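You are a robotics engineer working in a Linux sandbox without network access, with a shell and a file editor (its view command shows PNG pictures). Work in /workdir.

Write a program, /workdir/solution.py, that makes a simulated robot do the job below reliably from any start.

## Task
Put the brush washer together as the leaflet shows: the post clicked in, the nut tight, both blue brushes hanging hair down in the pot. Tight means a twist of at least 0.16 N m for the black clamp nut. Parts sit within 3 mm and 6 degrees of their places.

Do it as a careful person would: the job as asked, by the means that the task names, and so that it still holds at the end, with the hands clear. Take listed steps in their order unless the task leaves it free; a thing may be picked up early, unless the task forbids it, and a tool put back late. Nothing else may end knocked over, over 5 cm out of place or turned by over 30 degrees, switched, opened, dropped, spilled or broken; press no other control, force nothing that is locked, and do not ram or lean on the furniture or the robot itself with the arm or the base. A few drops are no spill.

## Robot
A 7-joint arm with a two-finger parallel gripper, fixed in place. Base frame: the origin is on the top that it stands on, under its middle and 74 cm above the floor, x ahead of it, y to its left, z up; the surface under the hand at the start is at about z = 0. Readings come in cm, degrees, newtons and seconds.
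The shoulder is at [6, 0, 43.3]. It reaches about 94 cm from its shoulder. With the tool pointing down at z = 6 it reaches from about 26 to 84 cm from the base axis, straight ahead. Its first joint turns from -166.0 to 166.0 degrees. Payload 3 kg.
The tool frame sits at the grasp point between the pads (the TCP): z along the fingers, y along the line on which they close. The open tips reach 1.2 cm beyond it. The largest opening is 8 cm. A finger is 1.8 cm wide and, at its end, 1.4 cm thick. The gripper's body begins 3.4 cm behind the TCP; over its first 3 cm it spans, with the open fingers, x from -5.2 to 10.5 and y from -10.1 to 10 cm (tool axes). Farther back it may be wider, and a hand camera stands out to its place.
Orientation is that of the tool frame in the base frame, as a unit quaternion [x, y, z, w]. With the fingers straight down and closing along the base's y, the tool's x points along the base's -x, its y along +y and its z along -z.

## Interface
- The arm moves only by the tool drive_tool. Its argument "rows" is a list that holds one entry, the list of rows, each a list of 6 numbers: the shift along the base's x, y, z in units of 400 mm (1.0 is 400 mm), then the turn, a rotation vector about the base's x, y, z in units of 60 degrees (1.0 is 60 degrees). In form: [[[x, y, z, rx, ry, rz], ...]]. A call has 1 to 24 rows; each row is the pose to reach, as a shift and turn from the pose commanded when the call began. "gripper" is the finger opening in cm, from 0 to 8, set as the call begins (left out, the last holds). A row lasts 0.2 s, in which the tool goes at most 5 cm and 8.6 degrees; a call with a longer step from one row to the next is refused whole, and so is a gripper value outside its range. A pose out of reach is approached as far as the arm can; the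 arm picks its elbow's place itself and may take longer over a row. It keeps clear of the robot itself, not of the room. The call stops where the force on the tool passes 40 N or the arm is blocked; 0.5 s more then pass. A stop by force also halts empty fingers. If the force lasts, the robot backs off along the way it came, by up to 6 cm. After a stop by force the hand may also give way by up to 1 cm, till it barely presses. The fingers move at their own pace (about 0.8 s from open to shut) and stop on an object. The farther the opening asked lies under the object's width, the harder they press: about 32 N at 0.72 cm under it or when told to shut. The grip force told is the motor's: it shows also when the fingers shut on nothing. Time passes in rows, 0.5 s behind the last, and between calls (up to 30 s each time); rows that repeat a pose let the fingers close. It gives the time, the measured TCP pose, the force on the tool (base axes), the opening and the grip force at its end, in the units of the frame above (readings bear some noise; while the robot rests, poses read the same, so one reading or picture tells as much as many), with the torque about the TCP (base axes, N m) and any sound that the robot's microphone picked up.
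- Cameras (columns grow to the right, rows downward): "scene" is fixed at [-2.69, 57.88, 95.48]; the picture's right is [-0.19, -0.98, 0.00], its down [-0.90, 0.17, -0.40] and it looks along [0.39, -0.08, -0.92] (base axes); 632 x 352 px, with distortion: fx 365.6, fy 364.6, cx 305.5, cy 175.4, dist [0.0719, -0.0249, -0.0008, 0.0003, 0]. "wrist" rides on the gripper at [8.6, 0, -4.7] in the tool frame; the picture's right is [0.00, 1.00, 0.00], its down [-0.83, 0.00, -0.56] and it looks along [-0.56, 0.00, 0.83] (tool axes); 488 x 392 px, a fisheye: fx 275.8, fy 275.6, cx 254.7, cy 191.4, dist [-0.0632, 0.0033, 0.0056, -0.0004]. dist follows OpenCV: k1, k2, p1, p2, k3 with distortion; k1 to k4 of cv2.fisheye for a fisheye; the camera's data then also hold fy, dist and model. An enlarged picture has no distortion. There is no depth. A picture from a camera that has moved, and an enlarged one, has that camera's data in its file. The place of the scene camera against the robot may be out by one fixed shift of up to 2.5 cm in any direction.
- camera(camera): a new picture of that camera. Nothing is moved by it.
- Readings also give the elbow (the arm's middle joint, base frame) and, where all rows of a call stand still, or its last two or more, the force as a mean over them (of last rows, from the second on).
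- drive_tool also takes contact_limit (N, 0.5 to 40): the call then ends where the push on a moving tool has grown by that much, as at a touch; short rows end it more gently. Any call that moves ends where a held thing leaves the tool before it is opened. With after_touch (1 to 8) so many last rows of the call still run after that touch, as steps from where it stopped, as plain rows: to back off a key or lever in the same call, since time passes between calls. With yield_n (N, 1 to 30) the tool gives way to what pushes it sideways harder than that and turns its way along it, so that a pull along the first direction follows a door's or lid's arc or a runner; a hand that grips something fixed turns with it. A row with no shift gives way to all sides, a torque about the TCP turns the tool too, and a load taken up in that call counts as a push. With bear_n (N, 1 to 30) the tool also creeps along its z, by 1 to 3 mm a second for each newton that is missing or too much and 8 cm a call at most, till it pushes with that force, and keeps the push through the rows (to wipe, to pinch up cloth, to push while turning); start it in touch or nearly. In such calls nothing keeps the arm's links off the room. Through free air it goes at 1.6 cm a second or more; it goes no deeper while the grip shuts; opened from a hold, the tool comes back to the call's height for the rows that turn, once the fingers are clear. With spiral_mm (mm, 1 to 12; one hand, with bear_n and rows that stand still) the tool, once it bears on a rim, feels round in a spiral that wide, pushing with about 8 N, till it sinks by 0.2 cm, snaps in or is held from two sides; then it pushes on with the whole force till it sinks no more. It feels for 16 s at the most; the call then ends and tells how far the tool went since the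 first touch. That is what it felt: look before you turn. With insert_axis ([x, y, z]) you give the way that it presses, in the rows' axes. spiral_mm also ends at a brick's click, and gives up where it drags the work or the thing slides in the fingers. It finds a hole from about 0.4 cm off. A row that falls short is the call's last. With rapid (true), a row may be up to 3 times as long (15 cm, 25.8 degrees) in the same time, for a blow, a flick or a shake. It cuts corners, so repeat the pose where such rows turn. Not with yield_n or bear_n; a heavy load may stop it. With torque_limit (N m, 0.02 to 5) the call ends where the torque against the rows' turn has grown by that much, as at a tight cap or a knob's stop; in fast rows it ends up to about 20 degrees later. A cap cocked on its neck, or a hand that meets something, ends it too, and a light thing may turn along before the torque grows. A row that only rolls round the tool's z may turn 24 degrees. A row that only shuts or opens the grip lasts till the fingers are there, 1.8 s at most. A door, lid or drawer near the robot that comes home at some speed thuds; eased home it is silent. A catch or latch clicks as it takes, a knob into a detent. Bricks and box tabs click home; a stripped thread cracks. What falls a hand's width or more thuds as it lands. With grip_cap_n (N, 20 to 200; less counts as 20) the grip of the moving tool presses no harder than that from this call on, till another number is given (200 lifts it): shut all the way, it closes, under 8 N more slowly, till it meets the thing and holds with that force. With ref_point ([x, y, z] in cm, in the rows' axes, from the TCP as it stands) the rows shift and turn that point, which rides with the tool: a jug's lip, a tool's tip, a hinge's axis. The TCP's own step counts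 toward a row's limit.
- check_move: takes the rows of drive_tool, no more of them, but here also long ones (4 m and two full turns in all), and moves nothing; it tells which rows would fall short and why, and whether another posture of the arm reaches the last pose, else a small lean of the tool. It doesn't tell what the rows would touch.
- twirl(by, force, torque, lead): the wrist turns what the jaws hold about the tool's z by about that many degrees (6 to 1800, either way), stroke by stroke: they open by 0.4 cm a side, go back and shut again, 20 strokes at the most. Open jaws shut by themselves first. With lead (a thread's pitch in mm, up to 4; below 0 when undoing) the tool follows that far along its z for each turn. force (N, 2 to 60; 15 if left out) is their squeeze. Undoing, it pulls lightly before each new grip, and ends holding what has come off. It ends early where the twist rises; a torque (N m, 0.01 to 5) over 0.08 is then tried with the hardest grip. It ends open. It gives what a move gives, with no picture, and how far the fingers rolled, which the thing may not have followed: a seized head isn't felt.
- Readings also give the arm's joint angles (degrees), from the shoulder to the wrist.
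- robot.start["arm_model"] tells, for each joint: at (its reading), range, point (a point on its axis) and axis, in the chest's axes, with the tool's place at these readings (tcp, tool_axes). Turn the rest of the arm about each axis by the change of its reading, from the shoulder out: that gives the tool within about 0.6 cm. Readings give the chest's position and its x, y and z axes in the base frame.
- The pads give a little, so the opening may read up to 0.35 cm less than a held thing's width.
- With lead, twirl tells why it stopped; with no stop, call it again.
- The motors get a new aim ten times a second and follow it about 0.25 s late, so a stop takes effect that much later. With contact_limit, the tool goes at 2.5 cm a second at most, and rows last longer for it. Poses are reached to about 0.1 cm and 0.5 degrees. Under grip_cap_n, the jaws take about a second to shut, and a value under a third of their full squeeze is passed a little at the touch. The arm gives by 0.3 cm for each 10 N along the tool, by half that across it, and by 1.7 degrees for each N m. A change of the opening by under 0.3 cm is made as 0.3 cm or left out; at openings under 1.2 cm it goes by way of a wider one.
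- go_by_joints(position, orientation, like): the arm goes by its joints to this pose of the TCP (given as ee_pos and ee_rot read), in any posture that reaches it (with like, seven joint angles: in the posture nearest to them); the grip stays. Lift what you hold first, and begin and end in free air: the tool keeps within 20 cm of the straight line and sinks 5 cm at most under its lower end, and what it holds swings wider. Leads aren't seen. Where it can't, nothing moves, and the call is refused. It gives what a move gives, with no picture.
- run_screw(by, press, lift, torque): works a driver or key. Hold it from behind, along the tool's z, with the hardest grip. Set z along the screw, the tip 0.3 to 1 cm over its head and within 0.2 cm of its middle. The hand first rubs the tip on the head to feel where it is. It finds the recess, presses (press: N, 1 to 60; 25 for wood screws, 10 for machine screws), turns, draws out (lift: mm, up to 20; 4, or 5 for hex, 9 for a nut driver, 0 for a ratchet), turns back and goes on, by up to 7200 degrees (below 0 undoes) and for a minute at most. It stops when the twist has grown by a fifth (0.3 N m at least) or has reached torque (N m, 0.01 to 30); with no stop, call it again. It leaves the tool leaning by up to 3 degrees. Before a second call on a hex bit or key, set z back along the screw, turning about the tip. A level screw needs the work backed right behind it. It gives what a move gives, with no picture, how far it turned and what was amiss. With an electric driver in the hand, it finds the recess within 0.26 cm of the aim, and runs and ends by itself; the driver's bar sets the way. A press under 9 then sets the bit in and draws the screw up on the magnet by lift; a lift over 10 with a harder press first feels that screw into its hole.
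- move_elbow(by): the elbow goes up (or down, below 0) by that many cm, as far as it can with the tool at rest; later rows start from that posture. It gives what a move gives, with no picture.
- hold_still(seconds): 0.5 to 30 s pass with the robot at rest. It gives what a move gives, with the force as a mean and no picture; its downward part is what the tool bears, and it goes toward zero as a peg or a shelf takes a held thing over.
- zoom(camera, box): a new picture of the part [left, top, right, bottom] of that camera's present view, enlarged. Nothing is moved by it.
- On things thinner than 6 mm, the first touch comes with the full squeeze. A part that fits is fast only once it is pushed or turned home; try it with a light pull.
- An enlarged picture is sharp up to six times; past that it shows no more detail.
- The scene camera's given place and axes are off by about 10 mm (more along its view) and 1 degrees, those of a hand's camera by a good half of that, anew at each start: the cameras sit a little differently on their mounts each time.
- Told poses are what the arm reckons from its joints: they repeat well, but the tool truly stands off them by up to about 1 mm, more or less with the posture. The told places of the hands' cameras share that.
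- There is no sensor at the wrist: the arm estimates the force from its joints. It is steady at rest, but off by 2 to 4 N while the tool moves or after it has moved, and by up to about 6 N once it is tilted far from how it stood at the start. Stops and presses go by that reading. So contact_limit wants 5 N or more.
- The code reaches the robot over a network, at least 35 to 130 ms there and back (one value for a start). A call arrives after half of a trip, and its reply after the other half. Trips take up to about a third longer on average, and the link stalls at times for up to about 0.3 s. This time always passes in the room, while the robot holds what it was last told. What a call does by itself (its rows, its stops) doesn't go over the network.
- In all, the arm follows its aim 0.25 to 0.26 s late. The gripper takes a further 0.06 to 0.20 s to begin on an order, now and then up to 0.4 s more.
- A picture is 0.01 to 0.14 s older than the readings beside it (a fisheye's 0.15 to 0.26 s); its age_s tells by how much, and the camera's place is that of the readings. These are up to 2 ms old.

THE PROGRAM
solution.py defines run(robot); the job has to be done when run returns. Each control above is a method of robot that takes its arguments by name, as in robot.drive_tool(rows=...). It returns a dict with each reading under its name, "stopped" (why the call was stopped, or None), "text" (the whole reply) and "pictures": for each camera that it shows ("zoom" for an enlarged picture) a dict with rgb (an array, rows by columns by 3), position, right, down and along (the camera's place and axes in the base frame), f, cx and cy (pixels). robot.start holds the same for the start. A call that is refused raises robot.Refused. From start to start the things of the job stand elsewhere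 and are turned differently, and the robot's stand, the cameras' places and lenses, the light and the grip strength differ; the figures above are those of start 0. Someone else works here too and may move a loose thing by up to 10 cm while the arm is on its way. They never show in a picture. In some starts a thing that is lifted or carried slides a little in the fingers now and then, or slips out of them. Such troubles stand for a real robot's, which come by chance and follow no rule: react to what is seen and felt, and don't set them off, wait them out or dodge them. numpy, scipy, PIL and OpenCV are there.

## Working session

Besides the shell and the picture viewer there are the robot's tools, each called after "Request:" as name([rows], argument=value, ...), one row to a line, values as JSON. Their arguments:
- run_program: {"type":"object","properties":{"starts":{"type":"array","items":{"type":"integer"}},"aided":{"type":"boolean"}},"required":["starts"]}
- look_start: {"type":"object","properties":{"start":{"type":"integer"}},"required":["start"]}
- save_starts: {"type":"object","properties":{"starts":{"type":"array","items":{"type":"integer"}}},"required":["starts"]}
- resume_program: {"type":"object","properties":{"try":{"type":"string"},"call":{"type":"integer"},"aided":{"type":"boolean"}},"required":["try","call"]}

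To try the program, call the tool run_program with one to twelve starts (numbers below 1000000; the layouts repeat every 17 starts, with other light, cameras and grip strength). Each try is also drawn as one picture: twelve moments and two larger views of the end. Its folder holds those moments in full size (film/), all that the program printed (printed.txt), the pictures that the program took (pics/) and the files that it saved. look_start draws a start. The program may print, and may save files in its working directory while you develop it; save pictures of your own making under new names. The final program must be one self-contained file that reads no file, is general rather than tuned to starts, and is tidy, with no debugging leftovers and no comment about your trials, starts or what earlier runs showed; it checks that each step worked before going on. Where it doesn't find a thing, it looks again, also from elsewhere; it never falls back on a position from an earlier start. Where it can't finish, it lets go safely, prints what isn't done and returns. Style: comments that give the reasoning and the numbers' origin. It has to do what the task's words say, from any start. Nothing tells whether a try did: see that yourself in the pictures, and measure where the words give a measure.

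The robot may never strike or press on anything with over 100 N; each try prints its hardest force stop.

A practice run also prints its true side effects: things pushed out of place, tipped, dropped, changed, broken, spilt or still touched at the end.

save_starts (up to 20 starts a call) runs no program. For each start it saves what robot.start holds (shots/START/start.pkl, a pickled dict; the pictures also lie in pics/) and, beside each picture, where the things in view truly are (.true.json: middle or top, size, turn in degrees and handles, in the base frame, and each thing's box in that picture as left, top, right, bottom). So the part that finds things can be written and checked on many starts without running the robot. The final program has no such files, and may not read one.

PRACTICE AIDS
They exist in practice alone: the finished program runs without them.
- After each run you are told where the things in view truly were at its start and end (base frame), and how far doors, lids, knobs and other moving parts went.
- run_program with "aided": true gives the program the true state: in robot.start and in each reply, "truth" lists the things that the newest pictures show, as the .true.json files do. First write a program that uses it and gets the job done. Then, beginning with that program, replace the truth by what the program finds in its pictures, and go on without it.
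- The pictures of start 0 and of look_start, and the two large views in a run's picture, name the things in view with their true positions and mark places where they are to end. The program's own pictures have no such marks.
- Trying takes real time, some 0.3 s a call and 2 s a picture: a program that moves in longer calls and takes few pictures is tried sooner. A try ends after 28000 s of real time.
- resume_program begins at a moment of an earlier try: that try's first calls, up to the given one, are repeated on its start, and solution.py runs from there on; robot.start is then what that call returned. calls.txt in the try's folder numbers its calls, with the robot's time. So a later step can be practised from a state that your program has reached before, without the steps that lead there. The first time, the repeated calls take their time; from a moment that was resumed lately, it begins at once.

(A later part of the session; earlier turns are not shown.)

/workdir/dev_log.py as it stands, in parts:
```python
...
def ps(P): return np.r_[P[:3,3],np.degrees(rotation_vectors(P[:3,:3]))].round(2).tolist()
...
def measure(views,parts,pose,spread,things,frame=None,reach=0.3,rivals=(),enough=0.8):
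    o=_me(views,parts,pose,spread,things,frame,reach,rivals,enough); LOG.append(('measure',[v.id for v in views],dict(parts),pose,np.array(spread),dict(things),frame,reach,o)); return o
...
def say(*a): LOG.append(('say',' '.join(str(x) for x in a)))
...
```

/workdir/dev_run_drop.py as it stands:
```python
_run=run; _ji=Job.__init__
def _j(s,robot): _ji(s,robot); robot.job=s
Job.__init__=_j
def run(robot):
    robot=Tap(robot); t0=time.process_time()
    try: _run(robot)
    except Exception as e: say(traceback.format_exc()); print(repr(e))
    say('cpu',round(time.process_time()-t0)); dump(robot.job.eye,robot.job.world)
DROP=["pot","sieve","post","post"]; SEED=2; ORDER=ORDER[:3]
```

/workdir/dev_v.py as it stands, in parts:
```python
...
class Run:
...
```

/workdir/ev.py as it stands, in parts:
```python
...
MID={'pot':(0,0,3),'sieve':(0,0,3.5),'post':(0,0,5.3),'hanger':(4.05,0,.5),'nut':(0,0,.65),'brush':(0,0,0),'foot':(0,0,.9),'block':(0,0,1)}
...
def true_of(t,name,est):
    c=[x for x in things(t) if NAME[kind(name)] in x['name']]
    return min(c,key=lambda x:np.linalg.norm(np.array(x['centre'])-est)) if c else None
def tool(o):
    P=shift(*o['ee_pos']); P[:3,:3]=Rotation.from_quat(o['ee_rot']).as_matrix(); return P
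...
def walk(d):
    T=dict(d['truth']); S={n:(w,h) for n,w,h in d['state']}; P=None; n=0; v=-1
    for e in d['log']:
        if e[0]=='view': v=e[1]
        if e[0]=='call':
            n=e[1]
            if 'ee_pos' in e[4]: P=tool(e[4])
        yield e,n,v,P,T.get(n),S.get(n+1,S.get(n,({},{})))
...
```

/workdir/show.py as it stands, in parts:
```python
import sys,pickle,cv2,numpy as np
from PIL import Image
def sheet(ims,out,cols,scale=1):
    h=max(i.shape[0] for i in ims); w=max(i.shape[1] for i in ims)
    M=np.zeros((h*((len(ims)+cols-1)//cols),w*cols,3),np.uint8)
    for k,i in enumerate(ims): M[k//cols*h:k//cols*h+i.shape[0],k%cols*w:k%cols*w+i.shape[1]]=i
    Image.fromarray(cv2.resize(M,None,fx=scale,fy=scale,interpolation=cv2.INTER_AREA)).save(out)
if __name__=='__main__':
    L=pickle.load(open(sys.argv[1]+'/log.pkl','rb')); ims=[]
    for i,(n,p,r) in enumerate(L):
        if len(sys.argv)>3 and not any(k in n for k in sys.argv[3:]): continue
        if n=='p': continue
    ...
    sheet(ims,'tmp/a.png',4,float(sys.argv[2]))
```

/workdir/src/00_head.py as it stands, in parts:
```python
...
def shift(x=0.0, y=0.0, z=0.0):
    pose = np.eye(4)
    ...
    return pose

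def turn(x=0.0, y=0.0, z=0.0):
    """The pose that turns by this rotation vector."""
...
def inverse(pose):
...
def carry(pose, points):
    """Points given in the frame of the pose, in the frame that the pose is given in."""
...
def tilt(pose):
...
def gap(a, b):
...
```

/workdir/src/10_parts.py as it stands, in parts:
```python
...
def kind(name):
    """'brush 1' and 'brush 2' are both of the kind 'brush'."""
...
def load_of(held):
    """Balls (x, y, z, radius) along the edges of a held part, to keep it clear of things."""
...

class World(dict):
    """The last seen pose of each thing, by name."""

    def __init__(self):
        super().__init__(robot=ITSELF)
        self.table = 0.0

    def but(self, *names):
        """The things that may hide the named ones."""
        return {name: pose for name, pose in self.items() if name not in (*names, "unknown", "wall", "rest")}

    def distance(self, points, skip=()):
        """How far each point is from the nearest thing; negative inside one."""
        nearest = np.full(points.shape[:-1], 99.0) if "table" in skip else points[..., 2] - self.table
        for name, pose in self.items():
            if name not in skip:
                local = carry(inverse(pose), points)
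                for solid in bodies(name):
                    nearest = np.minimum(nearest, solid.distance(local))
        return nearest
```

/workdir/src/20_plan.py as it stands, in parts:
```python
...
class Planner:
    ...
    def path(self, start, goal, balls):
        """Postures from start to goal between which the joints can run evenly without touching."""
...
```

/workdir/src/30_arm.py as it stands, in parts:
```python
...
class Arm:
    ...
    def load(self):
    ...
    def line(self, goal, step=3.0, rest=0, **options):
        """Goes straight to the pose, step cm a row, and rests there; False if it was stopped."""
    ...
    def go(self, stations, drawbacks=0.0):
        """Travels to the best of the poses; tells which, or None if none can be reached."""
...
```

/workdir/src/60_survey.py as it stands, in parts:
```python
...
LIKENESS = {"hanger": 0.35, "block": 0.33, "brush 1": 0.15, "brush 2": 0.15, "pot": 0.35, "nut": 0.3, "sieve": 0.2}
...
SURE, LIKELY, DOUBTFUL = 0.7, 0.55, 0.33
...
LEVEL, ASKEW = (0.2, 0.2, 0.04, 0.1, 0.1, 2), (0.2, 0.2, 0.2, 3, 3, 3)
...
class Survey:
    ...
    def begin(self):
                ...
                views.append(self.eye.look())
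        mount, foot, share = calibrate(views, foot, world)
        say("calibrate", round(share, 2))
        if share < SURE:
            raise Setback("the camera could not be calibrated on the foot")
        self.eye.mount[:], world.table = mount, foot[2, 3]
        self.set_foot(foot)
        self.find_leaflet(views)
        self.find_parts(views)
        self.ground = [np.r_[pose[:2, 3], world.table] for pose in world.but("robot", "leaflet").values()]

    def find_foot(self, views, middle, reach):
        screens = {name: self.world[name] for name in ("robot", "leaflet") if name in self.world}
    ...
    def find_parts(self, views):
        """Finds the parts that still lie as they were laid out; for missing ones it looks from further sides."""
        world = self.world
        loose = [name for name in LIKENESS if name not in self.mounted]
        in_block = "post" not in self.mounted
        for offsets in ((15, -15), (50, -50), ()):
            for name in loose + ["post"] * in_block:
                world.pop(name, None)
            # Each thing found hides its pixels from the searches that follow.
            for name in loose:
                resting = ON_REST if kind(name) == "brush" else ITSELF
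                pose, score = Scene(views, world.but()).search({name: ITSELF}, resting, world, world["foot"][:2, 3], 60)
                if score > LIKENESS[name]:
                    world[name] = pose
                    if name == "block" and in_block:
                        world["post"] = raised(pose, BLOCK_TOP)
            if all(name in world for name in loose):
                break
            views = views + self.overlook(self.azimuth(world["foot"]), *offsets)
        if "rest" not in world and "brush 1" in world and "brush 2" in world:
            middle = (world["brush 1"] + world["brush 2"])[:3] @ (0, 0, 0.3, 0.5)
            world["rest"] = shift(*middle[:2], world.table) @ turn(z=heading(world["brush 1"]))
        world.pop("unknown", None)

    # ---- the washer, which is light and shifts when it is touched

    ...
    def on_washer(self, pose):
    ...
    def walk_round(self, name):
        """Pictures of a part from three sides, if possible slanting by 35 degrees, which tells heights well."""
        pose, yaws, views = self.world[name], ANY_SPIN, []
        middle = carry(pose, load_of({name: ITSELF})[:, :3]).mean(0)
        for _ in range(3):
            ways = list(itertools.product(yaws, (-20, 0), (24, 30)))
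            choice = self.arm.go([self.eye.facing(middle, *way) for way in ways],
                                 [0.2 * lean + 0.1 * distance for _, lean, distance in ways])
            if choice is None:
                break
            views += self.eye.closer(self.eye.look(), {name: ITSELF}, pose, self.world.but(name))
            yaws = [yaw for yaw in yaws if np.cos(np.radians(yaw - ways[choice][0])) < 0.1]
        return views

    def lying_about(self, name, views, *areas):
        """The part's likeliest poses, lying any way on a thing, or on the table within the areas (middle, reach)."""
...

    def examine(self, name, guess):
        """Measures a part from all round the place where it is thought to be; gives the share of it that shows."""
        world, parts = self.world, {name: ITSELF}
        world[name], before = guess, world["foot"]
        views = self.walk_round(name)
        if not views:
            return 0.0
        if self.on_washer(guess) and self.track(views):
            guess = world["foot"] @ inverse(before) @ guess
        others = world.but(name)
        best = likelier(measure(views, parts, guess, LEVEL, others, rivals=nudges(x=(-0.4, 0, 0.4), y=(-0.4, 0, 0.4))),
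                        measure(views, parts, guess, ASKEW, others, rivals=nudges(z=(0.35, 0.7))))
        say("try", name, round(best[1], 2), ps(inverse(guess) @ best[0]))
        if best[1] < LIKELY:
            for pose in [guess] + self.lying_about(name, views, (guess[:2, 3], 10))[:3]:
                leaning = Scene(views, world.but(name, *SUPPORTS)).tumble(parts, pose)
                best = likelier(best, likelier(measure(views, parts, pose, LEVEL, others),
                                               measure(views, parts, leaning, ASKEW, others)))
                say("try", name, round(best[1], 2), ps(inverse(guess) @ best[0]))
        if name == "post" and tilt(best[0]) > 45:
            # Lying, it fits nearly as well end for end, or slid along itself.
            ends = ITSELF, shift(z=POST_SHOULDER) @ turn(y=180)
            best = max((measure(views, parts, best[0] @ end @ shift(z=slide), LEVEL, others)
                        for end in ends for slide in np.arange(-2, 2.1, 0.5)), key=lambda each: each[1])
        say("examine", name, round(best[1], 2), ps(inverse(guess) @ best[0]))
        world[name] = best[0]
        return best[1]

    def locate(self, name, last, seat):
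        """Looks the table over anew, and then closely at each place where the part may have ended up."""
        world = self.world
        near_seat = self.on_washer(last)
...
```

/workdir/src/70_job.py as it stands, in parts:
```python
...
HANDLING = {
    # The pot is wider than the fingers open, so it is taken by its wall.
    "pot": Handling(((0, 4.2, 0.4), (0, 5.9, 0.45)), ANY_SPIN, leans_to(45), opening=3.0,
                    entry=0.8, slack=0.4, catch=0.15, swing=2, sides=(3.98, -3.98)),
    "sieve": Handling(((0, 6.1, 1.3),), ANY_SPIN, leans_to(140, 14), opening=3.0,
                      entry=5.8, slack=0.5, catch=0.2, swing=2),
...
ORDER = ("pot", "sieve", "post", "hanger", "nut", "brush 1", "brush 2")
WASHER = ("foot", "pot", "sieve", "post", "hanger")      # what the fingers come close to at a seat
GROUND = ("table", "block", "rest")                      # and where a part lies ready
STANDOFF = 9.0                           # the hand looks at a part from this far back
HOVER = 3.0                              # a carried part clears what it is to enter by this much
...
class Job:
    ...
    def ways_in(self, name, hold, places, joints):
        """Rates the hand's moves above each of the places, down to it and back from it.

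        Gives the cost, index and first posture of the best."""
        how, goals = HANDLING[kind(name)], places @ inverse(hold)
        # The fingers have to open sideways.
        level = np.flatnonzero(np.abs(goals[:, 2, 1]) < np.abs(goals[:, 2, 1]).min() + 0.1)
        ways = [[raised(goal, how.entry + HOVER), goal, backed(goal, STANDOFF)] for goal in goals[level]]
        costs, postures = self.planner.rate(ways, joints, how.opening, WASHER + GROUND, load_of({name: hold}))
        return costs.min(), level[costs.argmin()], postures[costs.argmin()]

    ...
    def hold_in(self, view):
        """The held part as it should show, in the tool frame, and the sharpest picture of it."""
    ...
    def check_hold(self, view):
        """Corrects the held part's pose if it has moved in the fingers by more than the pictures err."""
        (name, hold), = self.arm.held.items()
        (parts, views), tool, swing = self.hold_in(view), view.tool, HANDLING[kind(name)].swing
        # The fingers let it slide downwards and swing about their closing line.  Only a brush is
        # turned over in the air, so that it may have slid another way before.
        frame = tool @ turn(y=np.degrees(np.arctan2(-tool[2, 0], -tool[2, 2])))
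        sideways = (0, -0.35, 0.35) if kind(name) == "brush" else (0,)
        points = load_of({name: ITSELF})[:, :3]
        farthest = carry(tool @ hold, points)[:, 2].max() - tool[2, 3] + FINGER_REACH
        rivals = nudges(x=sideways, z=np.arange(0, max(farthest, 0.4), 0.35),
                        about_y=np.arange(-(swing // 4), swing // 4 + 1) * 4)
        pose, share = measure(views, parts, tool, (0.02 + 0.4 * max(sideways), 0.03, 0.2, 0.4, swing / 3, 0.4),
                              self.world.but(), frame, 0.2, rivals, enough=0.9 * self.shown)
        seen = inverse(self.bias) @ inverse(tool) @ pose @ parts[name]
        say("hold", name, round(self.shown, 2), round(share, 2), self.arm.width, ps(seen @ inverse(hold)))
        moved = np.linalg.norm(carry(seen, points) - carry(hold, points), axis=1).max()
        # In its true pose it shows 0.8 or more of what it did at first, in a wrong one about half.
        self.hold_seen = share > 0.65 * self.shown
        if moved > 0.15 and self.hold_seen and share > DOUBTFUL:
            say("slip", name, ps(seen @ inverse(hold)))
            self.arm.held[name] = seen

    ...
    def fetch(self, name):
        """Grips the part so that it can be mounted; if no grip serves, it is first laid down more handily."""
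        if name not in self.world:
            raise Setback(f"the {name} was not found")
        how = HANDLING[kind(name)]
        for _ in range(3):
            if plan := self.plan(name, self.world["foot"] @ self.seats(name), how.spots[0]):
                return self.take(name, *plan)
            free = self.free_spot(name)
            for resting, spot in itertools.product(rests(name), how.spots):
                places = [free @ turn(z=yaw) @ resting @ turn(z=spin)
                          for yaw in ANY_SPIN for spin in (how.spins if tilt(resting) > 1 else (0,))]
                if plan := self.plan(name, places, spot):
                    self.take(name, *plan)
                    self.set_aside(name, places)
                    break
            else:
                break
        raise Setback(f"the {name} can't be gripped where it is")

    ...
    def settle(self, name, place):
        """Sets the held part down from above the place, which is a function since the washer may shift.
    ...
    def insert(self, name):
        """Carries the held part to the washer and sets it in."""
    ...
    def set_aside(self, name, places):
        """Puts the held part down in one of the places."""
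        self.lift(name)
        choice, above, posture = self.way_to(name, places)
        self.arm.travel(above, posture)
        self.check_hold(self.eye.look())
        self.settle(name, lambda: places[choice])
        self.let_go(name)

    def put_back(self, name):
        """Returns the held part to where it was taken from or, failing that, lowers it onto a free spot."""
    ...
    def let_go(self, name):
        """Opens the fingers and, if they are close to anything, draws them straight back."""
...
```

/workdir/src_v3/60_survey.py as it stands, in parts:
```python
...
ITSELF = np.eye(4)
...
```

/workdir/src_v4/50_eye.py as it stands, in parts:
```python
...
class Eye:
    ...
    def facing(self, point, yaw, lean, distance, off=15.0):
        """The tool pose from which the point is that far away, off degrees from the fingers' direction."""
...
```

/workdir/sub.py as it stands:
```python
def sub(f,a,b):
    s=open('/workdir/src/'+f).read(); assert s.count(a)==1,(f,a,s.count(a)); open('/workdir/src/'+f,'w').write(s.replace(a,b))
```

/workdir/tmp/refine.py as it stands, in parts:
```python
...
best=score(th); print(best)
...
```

```bash
cd /workdir && python ev.py '024*start10' 0-505 == setback examine DROP | tail -22; cat tmp/t20.py; python tmp/t20.py 024_start10 post 0 760 | tail -8;  python tmp/t20.py 024_start13 sieve 0 200 | tail; python - <<'E'
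import sys; sys.path.insert(0,'.')
from dev_v import *
R=Run('024_start13')
for e in R.log:
    if e[0]=='search' and 'sieve' in e[2]: print(e[1],None if e[9][0] is None else e[9][0][:3,3].round(1),round(e[9][1],2))
E
```

```text
254 v88 == post 1 
286 v99 examine post 0.43 [20.96 -2.58 5.83 89.39 12.3 12.3] 
299 v105 examine post 0.42 [0.39 0.5 4.86 -35.92 -169.85 15.53] 
311 v111 examine post 0.32 [0.01 0.02 -1.5 -0.03 -0.06 -0.0] 
311 v111 setback the post was not found 
311 v111 == post 2 
343 v122 examine post 0.48 [-0.65 -23.25 4.09 103.42 -39.92 -79.16] 
356 v128 examine post 0.4 [-0.68 -0.71 -4.09 -10.25 4.53 -20.9] 
362 v130 examine post 0.1 [-0.63 -0.0 8.05 0.0 -178.59 -0.01] 
376 v136 examine post 0.4 [-1.88 -5.18 -3.0 -0.0 -1.95 0.03] 
376 v136 setback the post can't be gripped where it is 
376 v136 == post 3 
407 v147 examine post 0.34 [2.84 -2.43 0.82 44.46 -98.47 -98.5] 
420 v153 examine post 0.58 [11.42 22.8 1.93 1.91 139.17 84.97] 
420 v153 setback the post can't be gripped where it is 
420 v153 == post 4 
451 v164 examine post 0.48 [-22.23 0.36 4.88 -53.13 121.78 106.05] 
464 v170 examine post 0.38 [0.16 1.2 5.11 -43.59 -169.65 26.64] 
476 v176 examine post 0.38 [-2.33 -5.2 5.08 -0.0 169.61 0.0] 
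476 v176 setback the post can't be gripped where it is 
476 v176 == post 5 
505 v186 examine post 0.46 [1.63 -2.91 -1.44 -27.61 38.66 -4.72] 
import sys; sys.path.insert(0,'.')
from ev import *
d=load(sys.argv[1]); last=None
for e,n,v,P,t,_ in walk(d):
    if e[0]=='call' and int(sys.argv[3])<=n<=int(sys.argv[4]):
        s=[(x['centre'],x['tilt']) for x in things(t) if sys.argv[2] in x['name']] if t else []
        o=e[4]
        if e[2] in('camera','zoom','hold_still') and s==last: continue
        print(n,f'v{v}',e[2][:8],o.get('ee_pos'),o.get('stopped') or '',o.get('heard',''),s if s!=last else ''); last=s
736 v276 go_by_jo [6.61, 60.43, 26.69]   
737 v276 go_by_jo [7.2, 62.06, 27.5]   
741 v278 go_by_jo [3.39, 66.53, 27.52]   
745 v280 drive_to [3.38, 66.53, 27.53]   
746 v280 go_by_jo [21.44, 53.31, 21.62]   
747 v280 go_by_jo [22.44, 37.22, 10.38]   
751 v282 go_by_jo [33.84, 33.45, 28.52]   
752 v282 go_by_jo [33.48, 20.06, 49.99]   
181 v61 go_by_jo [0.38, 43.97, 21.08]   
185 v63 go_by_jo [4.08, 39.02, 21.15]   
189 v65 go_by_jo [6.4, 40.59, 21.52]   
190 v65 go_by_jo [5.1, 42.23, 22.25]   
191 v65 go_by_jo [1.52, 40.89, 22.19]   
192 v65 go_by_jo [-0.93, 35.46, 21.07]   
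196 v67 drive_to [-0.93, 35.45, 21.05]   
197 v67 go_by_jo [-1.95, 39.43, 19.91]   
198 v67 go_by_jo [-1.17, 41.21, 17.78]   
199 v67 go_by_jo [-0.32, 40.09, 14.9]   
[0, 1, 2, 3, 4, 5, 6, 7] [-0.3 40.  -0. ] 0.26
[16, 17, 18, 19] [35.4 38.8 -0. ] 0.13
[16, 17, 18, 19, 20, 21] [ 24. 111.  -0.] 0.1
[16, 17, 18, 19, 20, 21, 22] [59.4 69.  -0. ] 0.15
[49, 50, 51, 52] [-0.3 39.8 -0. ] 0.16
[49, 50, 51, 52, 53, 54] [-0.3 39.8 -0. ] 0.18
[49, 50, 51, 52, 53, 54, 55] [-0.3 39.7 -0. ] 0.21
[49, 50, 51, 52] [-0.3 39.8 -0. ] 0.01
[49, 50, 51, 52] [-5.8 36.6  3.8] 0.0
[49, 50, 51, 52] [-0.3 39.8 -0. ] 0.01
[49, 50, 51, 52] [68.6 78.   3.8] 0.02
[49, 50, 51, 52] [11.4 45.3  1.8] 0.0
[49, 50, 51, 52] [11.8 55.2  5.6] 0.03
[49, 50, 51, 52] [12.3 50.6  7. ] 0.09
[49, 50, 51, 52] [12.3 47.4 10.8] 0.09
[49, 50, 51, 52] None 0.0
[49, 50, 51, 52] [14.9 54.6  5.8] 0.01
[56, 58, 60] [14.4 62.3 -0. ] 0.0
[56, 58, 60] [15.3 49.   3.8] 0.01
[56, 58, 60] [ 3.  41.5  1.8] 0.02
[56, 58, 60] [12.6 50.3  5.6] 0.04
[56, 58, 60] [18.3 52.9  7. ] 0.02
[56, 58, 60] [13.8 57.6 10.8] 0.08
[56, 58, 60] [15.7 60.9  2. ] 0.0
[56, 58, 60] [10.  63.1  5.8] 0.01
[62, 64, 66] [-0.5 40.  -0. ] 0.18
[62, 64, 66] [ 1.6 40.1  3.8] 0.04
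[62, 64, 66] [12.5 46.4  1.8] 0.0
[62, 64, 66] [11.4 47.3  5.6] 0.11
[62, 64, 66] [ 8.8 42.2  7. ] 0.0
[62, 64, 66] [17.5 51.6 10.8] 0.05
[62, 64, 66] None 0.0
[62, 64, 66] [ 3.7 52.9  5.8] 0.01
```

```bash
cd /workdir && python - <<'E'
import sys; sys.path.insert(0,'.')
from ev import *
d=pickle.load(open('runs/024_start10/log.pkl','rb'))
for e,n,v,P,t,(w,h) in walk(d):
    if e[0]=='say' and n>254 and e[1].startswith('examine'):
        x=true_of(t,'post',0); p=w.get('post'); 
        print(n,v,e[1][:18],carry(p,MID['post']).round(1) if p is not None else None,p[:3,2].round(2) if p is not None else '',x and (x['centre'],x['yaw'],x['tilt']))
print(w['foot'].round(2))
import collections
S=collections.defaultdict(list)
for r in sorted(glob.glob('runs/019*')+glob.glob('runs/02*')):
    try: d=pickle.load(open(r+'/log.pkl','rb'))
    except: continue
    for e in d['log']:
        if e[0]=='say' and e[1].startswith('== pot'): break
        if e[0]=='search' and e[6]==60: S[list(e[2])[0]].append(round(float(e[9][1]),2))
for k,v in S.items(): print(k,sorted(v)[:8],np.median(v))
E
python vv.py 024_start10 1 3 148 150 152
```

```text
286 99 examine post 0.43  [26.8 43.1  2.5] [ 0.47 -0.88  0.  ] ([24.4, 47.6, 2.6], -149.0, 90)
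299 105 examine post 0.42  [22.8 46.8  7.8] [-0.42  0.91  0.  ] ([24.4, 47.6, 2.6], -149.0, 90)
311 111 examine post 0.32  None  ([24.4, 47.6, 2.6], -149.0, 90)
343 122 examine post 0.48  [26.8 43.2  2.5] [ 0.48 -0.88  0.  ] ([24.4, 47.6, 2.6], -149.0, 90)
356 128 examine post 0.4 [ [-19.2  91.    0.7] [-0.03 -1.    0.  ] ([24.4, 47.6, 2.6], -149.0, 90)
362 130 examine post 0.1 [ [21.8 47.6  7.8] [-0.54  0.84  0.  ] ([24.4, 47.6, 2.6], -149.0, 90)
376 136 examine post 0.4 [ [21.9 45.8  5.3] [-0.25 -0.96 -0.14] ([24.4, 47.6, 2.6], -149.0, 90)
407 147 examine post 0.34  [ 3.1 62.3  7.2] [0. 0. 1.] ([24.4, 47.6, 2.6], -149.0, 90)
420 153 examine post 0.58  [21.1 38.   1.6] [ 0.64 -0.64 -0.43] ([24.4, 47.6, 2.6], -149.0, 90)
451 164 examine post 0.48  [26.8 43.3  2.5] [ 0.47 -0.88  0.  ] ([24.4, 47.6, 2.6], -149.0, 90)
464 170 examine post 0.38  [21.1 48.4  7.8] [-0.67  0.74  0.  ] ([24.4, 47.6, 2.6], -149.0, 90)
476 176 examine post 0.38  [21.5 46.7  5.7] [-0.2  -0.96 -0.21] ([24.4, 47.6, 2.6], -149.0, 90)
505 186 examine post 0.46  [ 3.1 62.3  7.2] [0. 0. 1.] ([24.4, 47.6, 2.6], -149.0, 90)
518 192 examine post 0.45  [21.7 47.5  7.8] [-0.5   0.87  0.  ] ([24.4, 47.6, 2.6], -149.0, 90)
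531 198 examine post 0.44  [21.2 47.8  3.9] [-0.71 -0.19  0.68] ([24.4, 47.6, 2.6], -149.0, 90)
559 208 examine post 0.36  [ 3.1 62.4  7.2] [0. 0. 1.] ([24.4, 47.6, 2.6], -149.0, 90)
572 214 examine post 0.46  [21.7 47.4  7.8] [-0.51  0.86  0.  ] ([24.4, 47.6, 2.6], -149.0, 90)
585 220 examine post 0.26  [17.8 52.9  7.8] [-1.   -0.03 -0.  ] ([24.4, 47.6, 2.6], -149.0, 90)
613 230 examine post 0.46  [27.  42.8  2.5] [ 0.47 -0.88  0.  ] ([24.4, 47.6, 2.6], -149.0, 90)
626 236 examine post 0.38  [21.3 47.9  7.8] [-0.55  0.84  0.  ] ([24.4, 47.6, 2.6], -149.0, 90)
639 242 examine post 0.41  [19.4 46.8  7.8] [ 0.19  0.98 -0.  ] ([24.4, 47.6, 2.6], -149.0, 90)
679 255 examine post 0.46  [23.7 48.6  2.5] [-0.46  0.89  0.  ] ([24.4, 47.6, 2.6], -149.0, 90)
692 261 examine post 0.37  [21.5 47.6  7.8] [-0.51  0.86  0.  ] ([24.4, 47.6, 2.6], -149.0, 90)
704 267 examine post 0.39  [21.9 37.7  2.5] [-0.95  0.32  0.  ] ([24.4, 47.6, 2.6], -149.0, 90)
744 280 examine post 0.58  [21.4 37.8  1.3] [ 0.68 -0.61 -0.4 ] ([24.4, 47.6, 2.6], -149.0, 90)
[[-0.95 -0.31  0.   20.49]
 [ 0.31 -0.95  0.   47.35]
 [ 0.    0.    1.   -0.07]
 [ 0.    0.    0.    1.  ]]
hanger [0.58, 0.58, 0.6, 0.64, 0.65, 0.65, 0.65, 0.69] 0.73
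block [0.47, 0.47, 0.48, 0.49, 0.5, 0.5, 0.51, 0.51] 0.54
brush 1 [0.3, 0.33, 0.37, 0.37, 0.38, 0.38, 0.38, 0.38] 0.42
brush 2 [0.29, 0.3, 0.35, 0.36, 0.36, 0.36, 0.37, 0.37] 0.41
pot [0.52, 0.53, 0.54, 0.54, 0.55, 0.55, 0.56, 0.57] 0.61
nut [0.54, 0.55, 0.55, 0.56, 0.64, 0.64, 0.64, 0.64] 0.66
sieve [0.26, 0.33, 0.33, 0.34, 0.36, 0.38, 0.38, 0.38] 0.445
```

View /workdir/tmp/a.png

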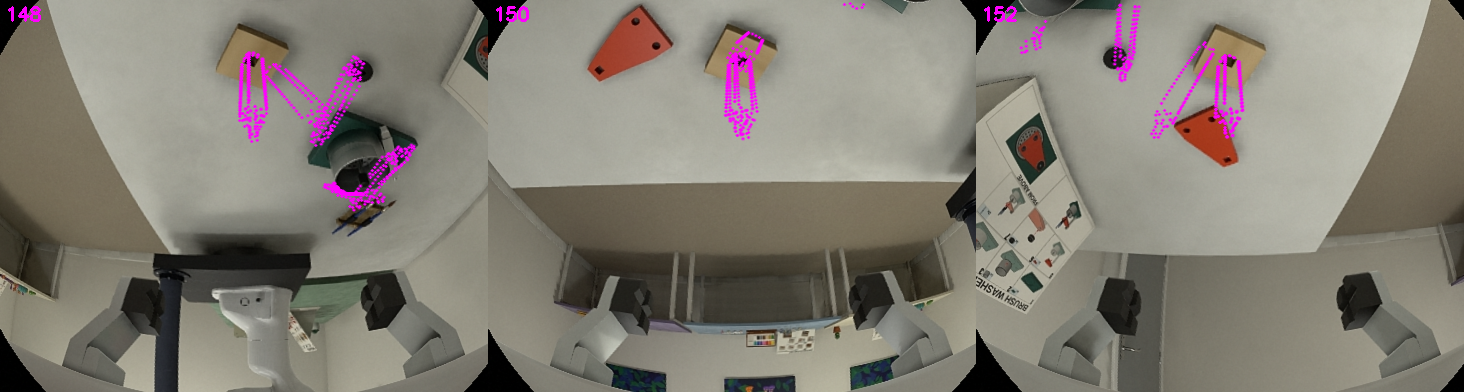

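```bash
cd /workdir && cp -r src src_v5 && python - <<'E'
from sub import sub
sub('70_job.py','''        (parts, views), tool, swing = self.hold_in(view), view.tool, HANDLING[kind(name)].swing
        # The fingers let it slide downwards and swing about their closing line.  Only a brush is
        # turned over in the air, so that it may have slid another way before.
        frame = tool @ turn(y=np.degrees(np.arctan2(-tool[2, 0], -tool[2, 2])))
        sideways = (0, -0.35, 0.35) if kind(name) == "brush" else (0,)
''','''        (parts, views), tool, swing = self.hold_in(view), view.tool, HANDLING[kind(name)].swing
        # The fingers let it slide downwards and swing about their closing line.  A part that lay
        # on its side is turned over in the air, so that it may have slid another way before.
        frame = tool @ turn(y=np.degrees(np.arctan2(-tool[2, 0], -tool[2, 2])))
        sideways, swing = ((0, -0.35, 0.35), max(swing, 4)) if tilt(self.origin) > 45 else ((0,), swing)
''')
sub('70_job.py','rivals, enough=0.9 * self.shown)','rivals, enough=max(0.9 * self.shown, LIKELY - 0.1))')
sub('60_survey.py','''        """Finds the parts that still lie as they were laid out; for missing ones it looks from further sides."""
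        world = self.world
''','''        """Finds the parts that still lie as they were laid out; for missing ones it looks from further sides.

        Gives the likeliest pose of each, also of those that it doesn't believe in."""
        world, before, likeliest = self.world, dict(self.world), {}
''')
sub('60_survey.py','''                if score > LIKENESS[name]:
                    world[name] = pose
''','''                if pose is None:
                    continue
                likeliest[name] = pose
                # What shows where it stood before needs less proof.
                stayed = any(kind(other) == kind(name) and gap(pose, at) < 1 for other, at in before.items())
                if score > LIKENESS[name] / (1 + stayed):
                    world[name] = pose
''')
sub('60_survey.py','''        world.pop("unknown", None)
''','''        world.pop("unknown", None)
        return likeliest
''')
sub('60_survey.py','''    def examine(self, name, guess):
''','''    def examine(self, name, guess, again=True):
''')
sub('60_survey.py','''            best = max((measure(views, parts, best[0] @ end @ shift(z=slide), LEVEL, others)
                        for end in ends for slide in np.arange(-2, 2.1, 0.5)), key=lambda each: each[1])
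        say("examine", name, round(best[1], 2), ps(inverse(guess) @ best[0]))
        world[name] = best[0]
        return best[1]
''','''            best = max((measure(views, parts, best[0] @ end @ shift(z=slide), LEVEL, others)
                        for end in ends for slide in np.arange(-6, 6.1, 0.5)), key=lambda each: each[1])
        say("examine", name, round(best[1], 2), ps(inverse(guess) @ best[0]))
        world[name] = best[0]
        # What was only glimpsed at the side of the pictures is walked round in its turn.
        if again and best[1] > DOUBTFUL and np.linalg.norm(middle_of(name, best[0]) - middle_of(name, guess)) > 5:
            return self.examine(name, best[0], again=False)
        return best[1]
''')
sub('60_survey.py','''        middle = carry(pose, load_of({name: ITSELF})[:, :3]).mean(0)
        for _ in range(3):
            ways = list(itertools.product(yaws, (-20, 0), (24, 30)))
            choice = self.arm.go([self.eye.facing(middle, *way) for way in ways],
''','''        for _ in range(3):
            ways = list(itertools.product(yaws, (-20, 0), (24, 30)))
            choice = self.arm.go([self.eye.facing(middle_of(name, pose), *way) for way in ways],
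''')
sub('10_parts.py','''class World(dict):''','''def middle_of(name, pose):
    return load_of({name: pose})[:, :3].mean(0)


class World(dict):''')
sub('60_survey.py','''        world = self.world
        near_seat = self.on_washer(last)
''','''        world = self.world
        near_seat, known = self.on_washer(last), world.get(name)
''')
sub('60_survey.py','''        self.find_parts(views)
        guesses = [world["foot"] @ seat] * near_seat + ([world[name]] if name in world else [])
        guesses += self.lying_about(name, views, (last[:2, 3], 25), (world["foot"][:2, 3], 60))
''','''        laid_out = self.find_parts(views).get(name)
        fallen = self.lying_about(name, views, (last[:2, 3], 25), (world["foot"][:2, 3], 60))
        guesses = [world["foot"] @ seat if near_seat else None, world.get(name), known, *fallen, laid_out]
        guesses = [guess for guess in guesses if guess is not None]
''')
E
sed -n '/def locate/,$p' src/60_survey.py
```

```text
    def locate(self, name, last, seat):
        """Looks the table over anew, and then closely at each place where the part may have ended up."""
        world = self.world
        near_seat, known = self.on_washer(last), world.get(name)
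        # Each time from slightly other sides, since the fingers hide a piece of each picture.
        aside = self.arm.planner.random.uniform(-12, 12)
        views = self.overlook(self.azimuth(last) + aside, 10, -10)
        views += self.overlook(self.azimuth(world["foot"]) + aside, 30, 0, -30)
        if not views or not self.track(views):
            raise Setback("the washer was not found again")
        laid_out = self.find_parts(views).get(name)
        fallen = self.lying_about(name, views, (last[:2, 3], 25), (world["foot"][:2, 3], 60))
        guesses = [world["foot"] @ seat if near_seat else None, world.get(name), known, *fallen, laid_out]
        guesses = [guess for guess in guesses if guess is not None]
        best = None, (LIKELY + DOUBTFUL) / 2
        for i, guess in enumerate(guesses):
            if best[1] < LIKELY and all(gap(guess, earlier) > 3 for earlier in guesses[:i]):
                share = self.examine(name, guess)
                best = max(best, (world[name], share), key=lambda each: each[1])
        world.pop(name, None)
        if best[0] is None:
            raise Setback(f"the {name} was not found")
        world[name] = best[0]
```

```bash
cd /workdir && python - <<'E'
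from sub import sub
sub('60_survey.py','None, world.get(name), known, *fallen','None, known, world.get(name), *fallen')
sub('60_survey.py','all(gap(guess, earlier) > 3 for','all(apart(name, guess, earlier) > 3 for')
sub('60_survey.py','np.linalg.norm(middle_of(name, best[0]) - middle_of(name, guess)) > 5','apart(name, best[0], guess) > 5')
sub('10_parts.py','''class World(dict):''','''def apart(name, a, b):
    """How far a part's middle in one pose is from that in another."""
    return np.linalg.norm(middle_of(name, a) - middle_of(name, b))


class World(dict):''')
E
sh mk.sh dev_run_drop.py
```

```text
(no output)
```

Request:
run_program(starts=[8,10], aided=true)

```text
start 8: the program ran to its end; ended at 1146 s after 657 calls; force stops 0; side effects: bw post was dropped, not set down; bw sieve was dropped, not set down; picture: runs/025_start8/film.png
truly, at the start (base frame, cm): brush washer foot middle [29.3, 51.1, 0.9], turned -166.0 degrees; steel rinsing pot middle [6.4, 46.6, 3.0], turned -93.0 degrees; rinsing sieve middle [55.6, 35.0, 3.5], turned 65.0 degrees; red brush hanger middle [35.3, 73.3, 0.5], turned -106.0 degrees; blue wash brush middle [29.4, 30.0, 1.6], turned 21.0 degrees; blue wash brush middle [33.9, 31.7, 1.6], turned 21.0 degrees; square washer post middle [17.5, 66.8, 7.3], turned -83.0 degrees; black clamp nut middle [13.7, 56.4, 0.7], turned -100.0 degrees; double brush rest middle [31.9, 30.3, 0.8], turned -69.0 degrees
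truly, at the end (base frame, cm): brush washer foot middle [29.3, 51.1, 0.9], turned -166.0 degrees; steel rinsing pot middle [26.9, 50.5, 4.0], turned -101.0 degrees; rinsing sieve middle [26.8, 50.6, 4.9], turned 139.0 degrees; red brush hanger middle [35.7, 73.7, 0.5], turned -107.0 degrees; blue wash brush middle [29.4, 30.0, 1.6], turned 21.0 degrees; blue wash brush middle [33.9, 31.7, 1.6], turned 21.0 degrees; square washer post middle [34.6, 52.5, 7.1], turned -75.0 degrees; black clamp nut middle [13.7, 56.4, 0.7], turned -100.0 degrees
Setback: the pot slipped out of the fingers.
Setback: the sieve slipped out of the fingers.
Setback: the post slipped out of the fingers.
Setback: the post slipped out of the fingers.
Setback: the post is not between the fingers.
Setback: the post is not between the fingers.
The brush washer is put together.

start 10: the program ran to its end; ended at 856 s after 501 calls; force stops 0; side effects: none; picture: runs/025_start10/film.png
truly, at the start (base frame, cm): brush washer foot middle [20.4, 47.3, 0.9], turned 162.0 degrees; steel rinsing pot middle [7.1, 31.8, 3.0], turned -73.0 degrees; rinsing sieve middle [41.7, 32.3, 3.5], turned -136.0 degrees; red brush hanger middle [5.2, 76.0, 0.5], turned -63.0 degrees; blue wash brush middle [24.4, 27.8, 1.6], turned -24.0 degrees; blue wash brush middle [28.8, 25.9, 1.6], turned -24.0 degrees; square washer post middle [3.0, 62.4, 7.3], turned -117.0 degrees; black clamp nut middle [16.2, 61.1, 0.7], turned -178.0 degrees; double brush rest middle [26.3, 26.3, 0.8], turned -114.0 degrees
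truly, at the end (base frame, cm): brush washer foot middle [20.4, 47.3, 0.9], turned 162.0 degrees; steel rinsing pot middle [18.1, 48.1, 4.0], turned -104.0 degrees; rinsing sieve middle [18.0, 48.1, 4.9], turned -124.0 degrees; red brush hanger middle [5.2, 76.0, 0.5], turned -63.0 degrees; blue wash brush middle [24.4, 27.8, 1.6], turned -24.0 degrees; blue wash brush middle [28.8, 25.9, 1.6], turned -24.0 degrees; square washer post middle [25.6, 45.6, 7.1], turned 72.0 degrees; black clamp nut middle [18.4, 64.6, 0.7], turned -37.0 degrees
Setback: the pot slipped out of the fingers.
Setback: the post slipped out of the fingers.
Setback: the post slipped out of the fingers.
Setback: the hand met something on its way to the post.
Setback: the hand met something on its way to the post.
Setback: the hand met something on its way to the post.
The brush washer is put together.
```

```bash
cd /workdir && cat > tmp/t51.py <<'E'
import sys; sys.path.insert(0,'.')
from ev import *
d=pickle.load(open('runs/'+sys.argv[1]+'/log.pkl','rb')); name=sys.argv[2]; lo,hi=int(sys.argv[3]),int(sys.argv[4])
for e,n,v,P,t,(w,h) in walk(d):
    if lo<=n<=hi and e[0]=='say' and e[1].split()[0] in('examine','sight','near','setback','plan','DROP','slip'):
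        p=P@h[name] if name in h else w.get(name); x=true_of(t,name,0 if p is None else p[:3,3]); 
        print(n,v,e[1][:70],'|',carry(p,MID[kind(name)]).round(1) if p is not None else None,p[:3,2].round(2) if p is not None else '',x and (x['centre'],x['yaw'],x['tilt']))
    if lo<=n<=hi and e[0]=='call' and e[4].get('stopped'): print('   stop',n,e[4]['stopped'][:50],e[4]['ee_pos'],P[:3,2].round(2),e[4]['wrist_force'])
E
python tmp/t51.py 025_start10 post 250 470;  python tmp/t51.py 025_start8 post 430 620
```

```text
255 90 examine post 0.65 [-0.02, 0.0, -0.01, -0.06, -0.09, -0.03] | [ 4.5 57.5  0.8] [-0.98 -0.18  0.  ] ([4.4, 57.5, 0.8], 100.0, 90)
255 90 plan post [3.4] [[-0.0, 0.78, 9.25, 90.73, 90.73, -52.38]] | [ 4.5 57.5  0.8] [-0.98 -0.18  0.  ] ([4.4, 57.5, 0.8], 100.0, 90)
261 92 sight post 0.68 [-0.01, -0.06, 0.0, 0.02, 0.01, -0.0] | [ 4.5 57.5  0.7] [-0.98 -0.18  0.  ] ([4.4, 57.5, 0.8], 100.0, 90)
265 93 near post 0.69 0.66 [-0.0, -0.03, 0.01, -0.0, -0.04, -0.0] | [ 4.5 57.5  0.7] [-0.98 -0.18  0.  ] ([4.4, 57.5, 0.8], 100.0, 90)
272 95 DROP post | [ 4.5 57.5  5. ] [-0.98 -0.17  0.  ] ([4.5, 57.5, 5.2], 100.0, 90)
275 95 setback the post slipped out of the fingers | None  ([9.2, 58.1, 0.8], 121.0, 90)
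307 106 examine post 0.68 [-10.7, -2.65, -1.18, 32.76, 108.05, 108.07] | [ 9.3 58.   0.8] [-0.86 -0.51  0.  ] ([9.2, 58.1, 0.8], 121.0, 90)
320 112 examine post 0.65 [-0.03, 0.01, -0.03, -0.14, -0.01, -0.01] | [ 9.3 58.1  0.8] [-0.86 -0.51  0.  ] ([9.2, 58.1, 0.8], 121.0, 90)
320 112 plan post [4.5] [[-0.0, 0.78, 9.25, 90.73, 90.73, -52.38]] | [ 9.3 58.1  0.8] [-0.86 -0.51  0.  ] ([9.2, 58.1, 0.8], 121.0, 90)
327 114 sight post 0.7 [0.06, -0.03, 0.02, 0.0, -0.22, -0.0] | [ 9.3 58.   0.7] [-0.86 -0.5   0.  ] ([9.2, 58.1, 0.8], 121.0, 90)
   stop 329 stopped in row 11: the force on the tool changed b [5.23, 55.71, 2.86] [ 0.42  0.26 -0.87] [-1.1, 0.3, 1.1]
329 114 setback the hand met something on its way to the post | [ 9.3 58.   0.7] [-0.86 -0.5   0.  ] ([9.2, 58.1, 0.8], 121.0, 90)
363 125 examine post 0.66 [-0.05, 0.01, -0.01, -0.12, 0.18, -0.03] | [ 9.3 58.1  0.8] [-0.86 -0.51  0.  ] ([9.2, 58.1, 0.8], 121.0, 90)
363 125 plan post [4.9] [[-0.0, 0.78, 9.25, 90.73, 90.73, -52.38]] | [ 9.3 58.1  0.8] [-0.86 -0.51  0.  ] ([9.2, 58.1, 0.8], 121.0, 90)
369 127 sight post 0.73 [0.03, -0.06, 0.01, 0.01, -0.18, -0.01] | [ 9.3 58.1  0.7] [-0.86 -0.5   0.  ] ([9.2, 58.1, 0.8], 121.0, 90)
   stop 371 stopped in row 11: the force on the tool changed b [5.28, 55.74, 2.81] [ 0.43  0.25 -0.87] [-0.9, -1.2, 0.6]
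371 127 setback the hand met something on its way to the post | [ 9.3 58.1  0.7] [-0.86 -0.5   0.  ] ([9.2, 58.1, 0.8], 121.0, 90)
405 138 examine post 0.66 [-0.02, 0.04, -0.0, -0.08, 0.16, -0.03] | [ 9.3 58.1  0.8] [-0.86 -0.51  0.01] ([9.2, 58.1, 0.8], 121.0, 90)
405 138 plan post [4.9] [[-0.0, 0.79, 9.25, 90.73, 90.73, -52.38]] | [ 9.3 58.1  0.8] [-0.86 -0.51  0.01] ([9.2, 58.1, 0.8], 121.0, 90)
411 140 sight post 0.72 [0.05, -0.0, 0.02, -0.0, -0.17, -0.0] | [ 9.2 58.   0.8] [-0.86 -0.5   0.01] ([9.2, 58.1, 0.8], 121.0, 90)
   stop 413 stopped in row 12: the force on the tool changed b [5.27, 55.76, 2.75] [ 0.43  0.25 -0.87] [-1.8, -0.7, 0.2]
413 140 setback the hand met something on its way to the post | [ 9.2 58.   0.8] [-0.86 -0.5   0.01] ([9.2, 58.1, 0.8], 121.0, 90)
447 151 examine post 0.63 [-0.06, 0.03, -0.04, -0.13, 0.24, -0.02] | [ 9.3 58.1  0.8] [-0.86 -0.51  0.01] ([9.2, 58.1, 0.8], 121.0, 90)
447 151 plan post [4.8] [[-0.0, 0.75, 9.26, 90.73, 90.73, -52.38]] | [ 9.3 58.1  0.8] [-0.86 -0.51  0.01] ([9.2, 58.1, 0.8], 121.0, 90)
453 153 sight post 0.71 [0.05, -0.02, 0.06, -0.0, -0.25, -0.0] | [ 9.2 58.   0.8] [-0.86 -0.5   0.01] ([9.2, 58.1, 0.8], 121.0, 90)
457 154 near post 0.73 0.69 [0.0, -0.02, -0.0, 0.01, -0.02, -0.0] | [ 9.2 58.   0.8] [-0.86 -0.5   0.01] ([9.2, 58.1, 0.8], 121.0, 90)
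438 157 examine post 0.62 [-0.0, 0.0, -0.03, -0.05, 0.08, 0.01] | [32.  63.   1.5] [ 0.52 -0.84  0.12] ([32.0, 63.0, 1.4], 122.0, 83)
438 157 plan post [] [] | [32.  63.   1.5] [ 0.52 -0.84  0.12] ([32.0, 63.0, 1.4], 122.0, 83)
438 157 plan post [] [] | [32.  63.   1.5] [ 0.52 -0.84  0.12] ([32.0, 63.0, 1.4], 122.0, 83)
438 157 plan post [2.4] [[0.0, 0.01, 5.0, 69.28, -69.28, 69.28]] | [32.  63.   1.5] [ 0.52 -0.84  0.12] ([32.0, 63.0, 1.4], 122.0, 83)
443 159 sight post 0.67 [0.04, -0.01, -0.02, -0.01, -0.16, -0.03] | [32.  63.   1.5] [ 0.52 -0.84  0.12] ([32.0, 63.0, 1.4], 122.0, 83)
448 161 near post 0.65 0.7 [0.0, 0.03, -0.01, -0.03, 0.01, -0.01] | [32.  63.   1.5] [ 0.52 -0.84  0.12] ([32.0, 63.0, 1.4], 122.0, 83)
   stop 468 stopped in row 10: the force on the tool changed b [10.61, 44.08, 1.28] [ 0.  0. -1.] [0.2, -1.2, 0.2]
470 169 plan post [7.1] [[0.0, 0.23, 9.25, 80.18, -80.18, 61.52]] | [10.9 43.9  1.3] [ 0.86 -0.5  -0.  ] ([10.9, 43.9, 0.8], -30.0, 90)
475 171 sight post 0.47 [-0.04, 0.0, 0.44, 0.0, 0.13, 0.0] | [11.3 43.7  1.3] [ 0.87 -0.5  -0.  ] ([10.9, 43.9, 0.8], -30.0, 90)
480 173 near post 0.37 0.25 [-0.1, -0.01, -0.04, 0.03, 0.5, -0.0] | [11.3 43.7  1.3] [ 0.87 -0.5  -0.  ] ([10.9, 43.9, 0.8], -30.0, 90)
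480 173 setback the post is not between the fingers | [11.3 43.7  1.3] [ 0.87 -0.5  -0.  ] ([10.9, 43.9, 0.8], -30.0, 90)
512 184 examine post 0.65 [-0.02, -0.53, -0.44, -0.51, -0.02, -1.09] | [10.9 43.9  0.8] [ 0.87 -0.5   0.01] ([10.9, 43.9, 0.8], -30.0, 90)
512 184 plan post [7.4] [[-0.01, 0.68, 9.26, 80.18, -80.18, 61.52]] | [10.9 43.9  0.8] [ 0.87 -0.5   0.01] ([10.9, 43.9, 0.8], -30.0, 90)
518 186 sight post 0.55 [0.03, 0.01, -0.03, 0.02, 0.13, 0.0] | [10.9 43.9  0.8] [ 0.87 -0.5   0.01] ([10.9, 43.9, 0.8], -30.0, 90)
523 188 near post 0.25 0.01 [0.03, 0.01, 0.0, 0.03, -0.16, 0.0] | [10.9 43.9  0.8] [ 0.87 -0.5   0.01] ([7.0, 36.9, 0.8], -4.0, 90)
523 188 setback the post is not between the fingers | [10.9 43.9  0.8] [ 0.87 -0.5   0.01] ([7.0, 36.9, 0.8], -4.0, 90)
556 199 examine post 0.5 [-10.26, -0.19, 0.61, 0.19, 24.52, 1.08] | [ 7.  36.9  0.8] [ 1.   -0.09  0.  ] ([7.0, 36.9, 0.8], -4.0, 90)
572 205 examine post 0.6 [0.02, 0.02, 0.02, -0.08, -0.03, -0.01] | [ 7.  36.9  0.8] [ 1.   -0.09  0.  ] ([7.0, 36.9, 0.8], -4.0, 90)
572 205 plan post [3.9] [[-0.0, 0.8, 9.25, 90.73, 90.73, -52.38]] | [ 7.  36.9  0.8] [ 1.   -0.09  0.  ] ([7.0, 36.9, 0.8], -4.0, 90)
578 207 sight post 0.71 [0.03, -0.01, 0.02, 0.01, -0.2, 0.0] | [ 7.  36.9  0.8] [ 1.  -0.1  0. ] ([7.0, 36.9, 0.8], -4.0, 90)
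582 208 near post 0.76 0.62 [0.01, 0.01, 0.02, 0.02, -0.05, -0.0] | [ 7.  36.9  0.8] [ 1.  -0.1  0. ] ([7.0, 36.9, 0.8], -4.0, 90)
594 211 slip post [-0.14, -0.01, 0.03, -0.01, 2.66, 0.04] | [34.6 39.4 11.5] [-0.01  0.05  1.  ] ([34.6, 39.4, 11.4], -75.0, 1)
602 214 slip post [0.05, -0.01, -0.03, 0.02, -1.08, -0.01] | [34.7 52.5  9.7] [ 0.   -0.01  1.  ] ([34.6, 52.5, 9.6], -75.0, 2)
   stop 604 stopped in row 4: the force on the tool changed by [34.78, 51.85, 12.52] [-0.23  0.85 -0.47] [-0.2, -0.5, -0.6]
   stop 609 stopped in row 3: the force on the tool changed by [34.52, 51.77, 12.5] [-0.22  0.85 -0.47] [1.0, 0.5, -1.7]
   stop 614 stopped in row 5: the force on the tool changed by [35.08, 51.81, 12.52] [-0.22  0.85 -0.48] [-0.4, 0.9, -2.4]
   stop 619 stopped in row 5: the force on the tool changed by [34.69, 51.99, 12.52] [-0.22  0.85 -0.47] [1.2, 1.0, -1.0]
```

```bash
cd /workdir && python - <<'E'
from sub import sub
sub('70_job.py','''WASHER = ("foot", "pot", "sieve", "post", "hanger")      # what the fingers come close to at a seat
GROUND = ("table", "block", "rest")                      # and where a part lies ready
''','''GROUND = ("table", "rest")               # what the fingers come close to as they take a part
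FITTINGS = ("foot", "pot", "sieve", "post", "hanger", "block")       # and what it meets as it is set in
''')
sub('70_job.py','WASHER + GROUND','GROUND + FITTINGS')
sub('70_job.py','''        self.settle(name, lambda: places[choice])
        self.let_go(name)
''','''        self.settle(name, lambda: places[choice])
        self.let_go(name)
        self.world[name] = places[choice]
''')
E
grep -n "WASHER" src/*.py; sh mk.sh
```

```text
(no output)
```

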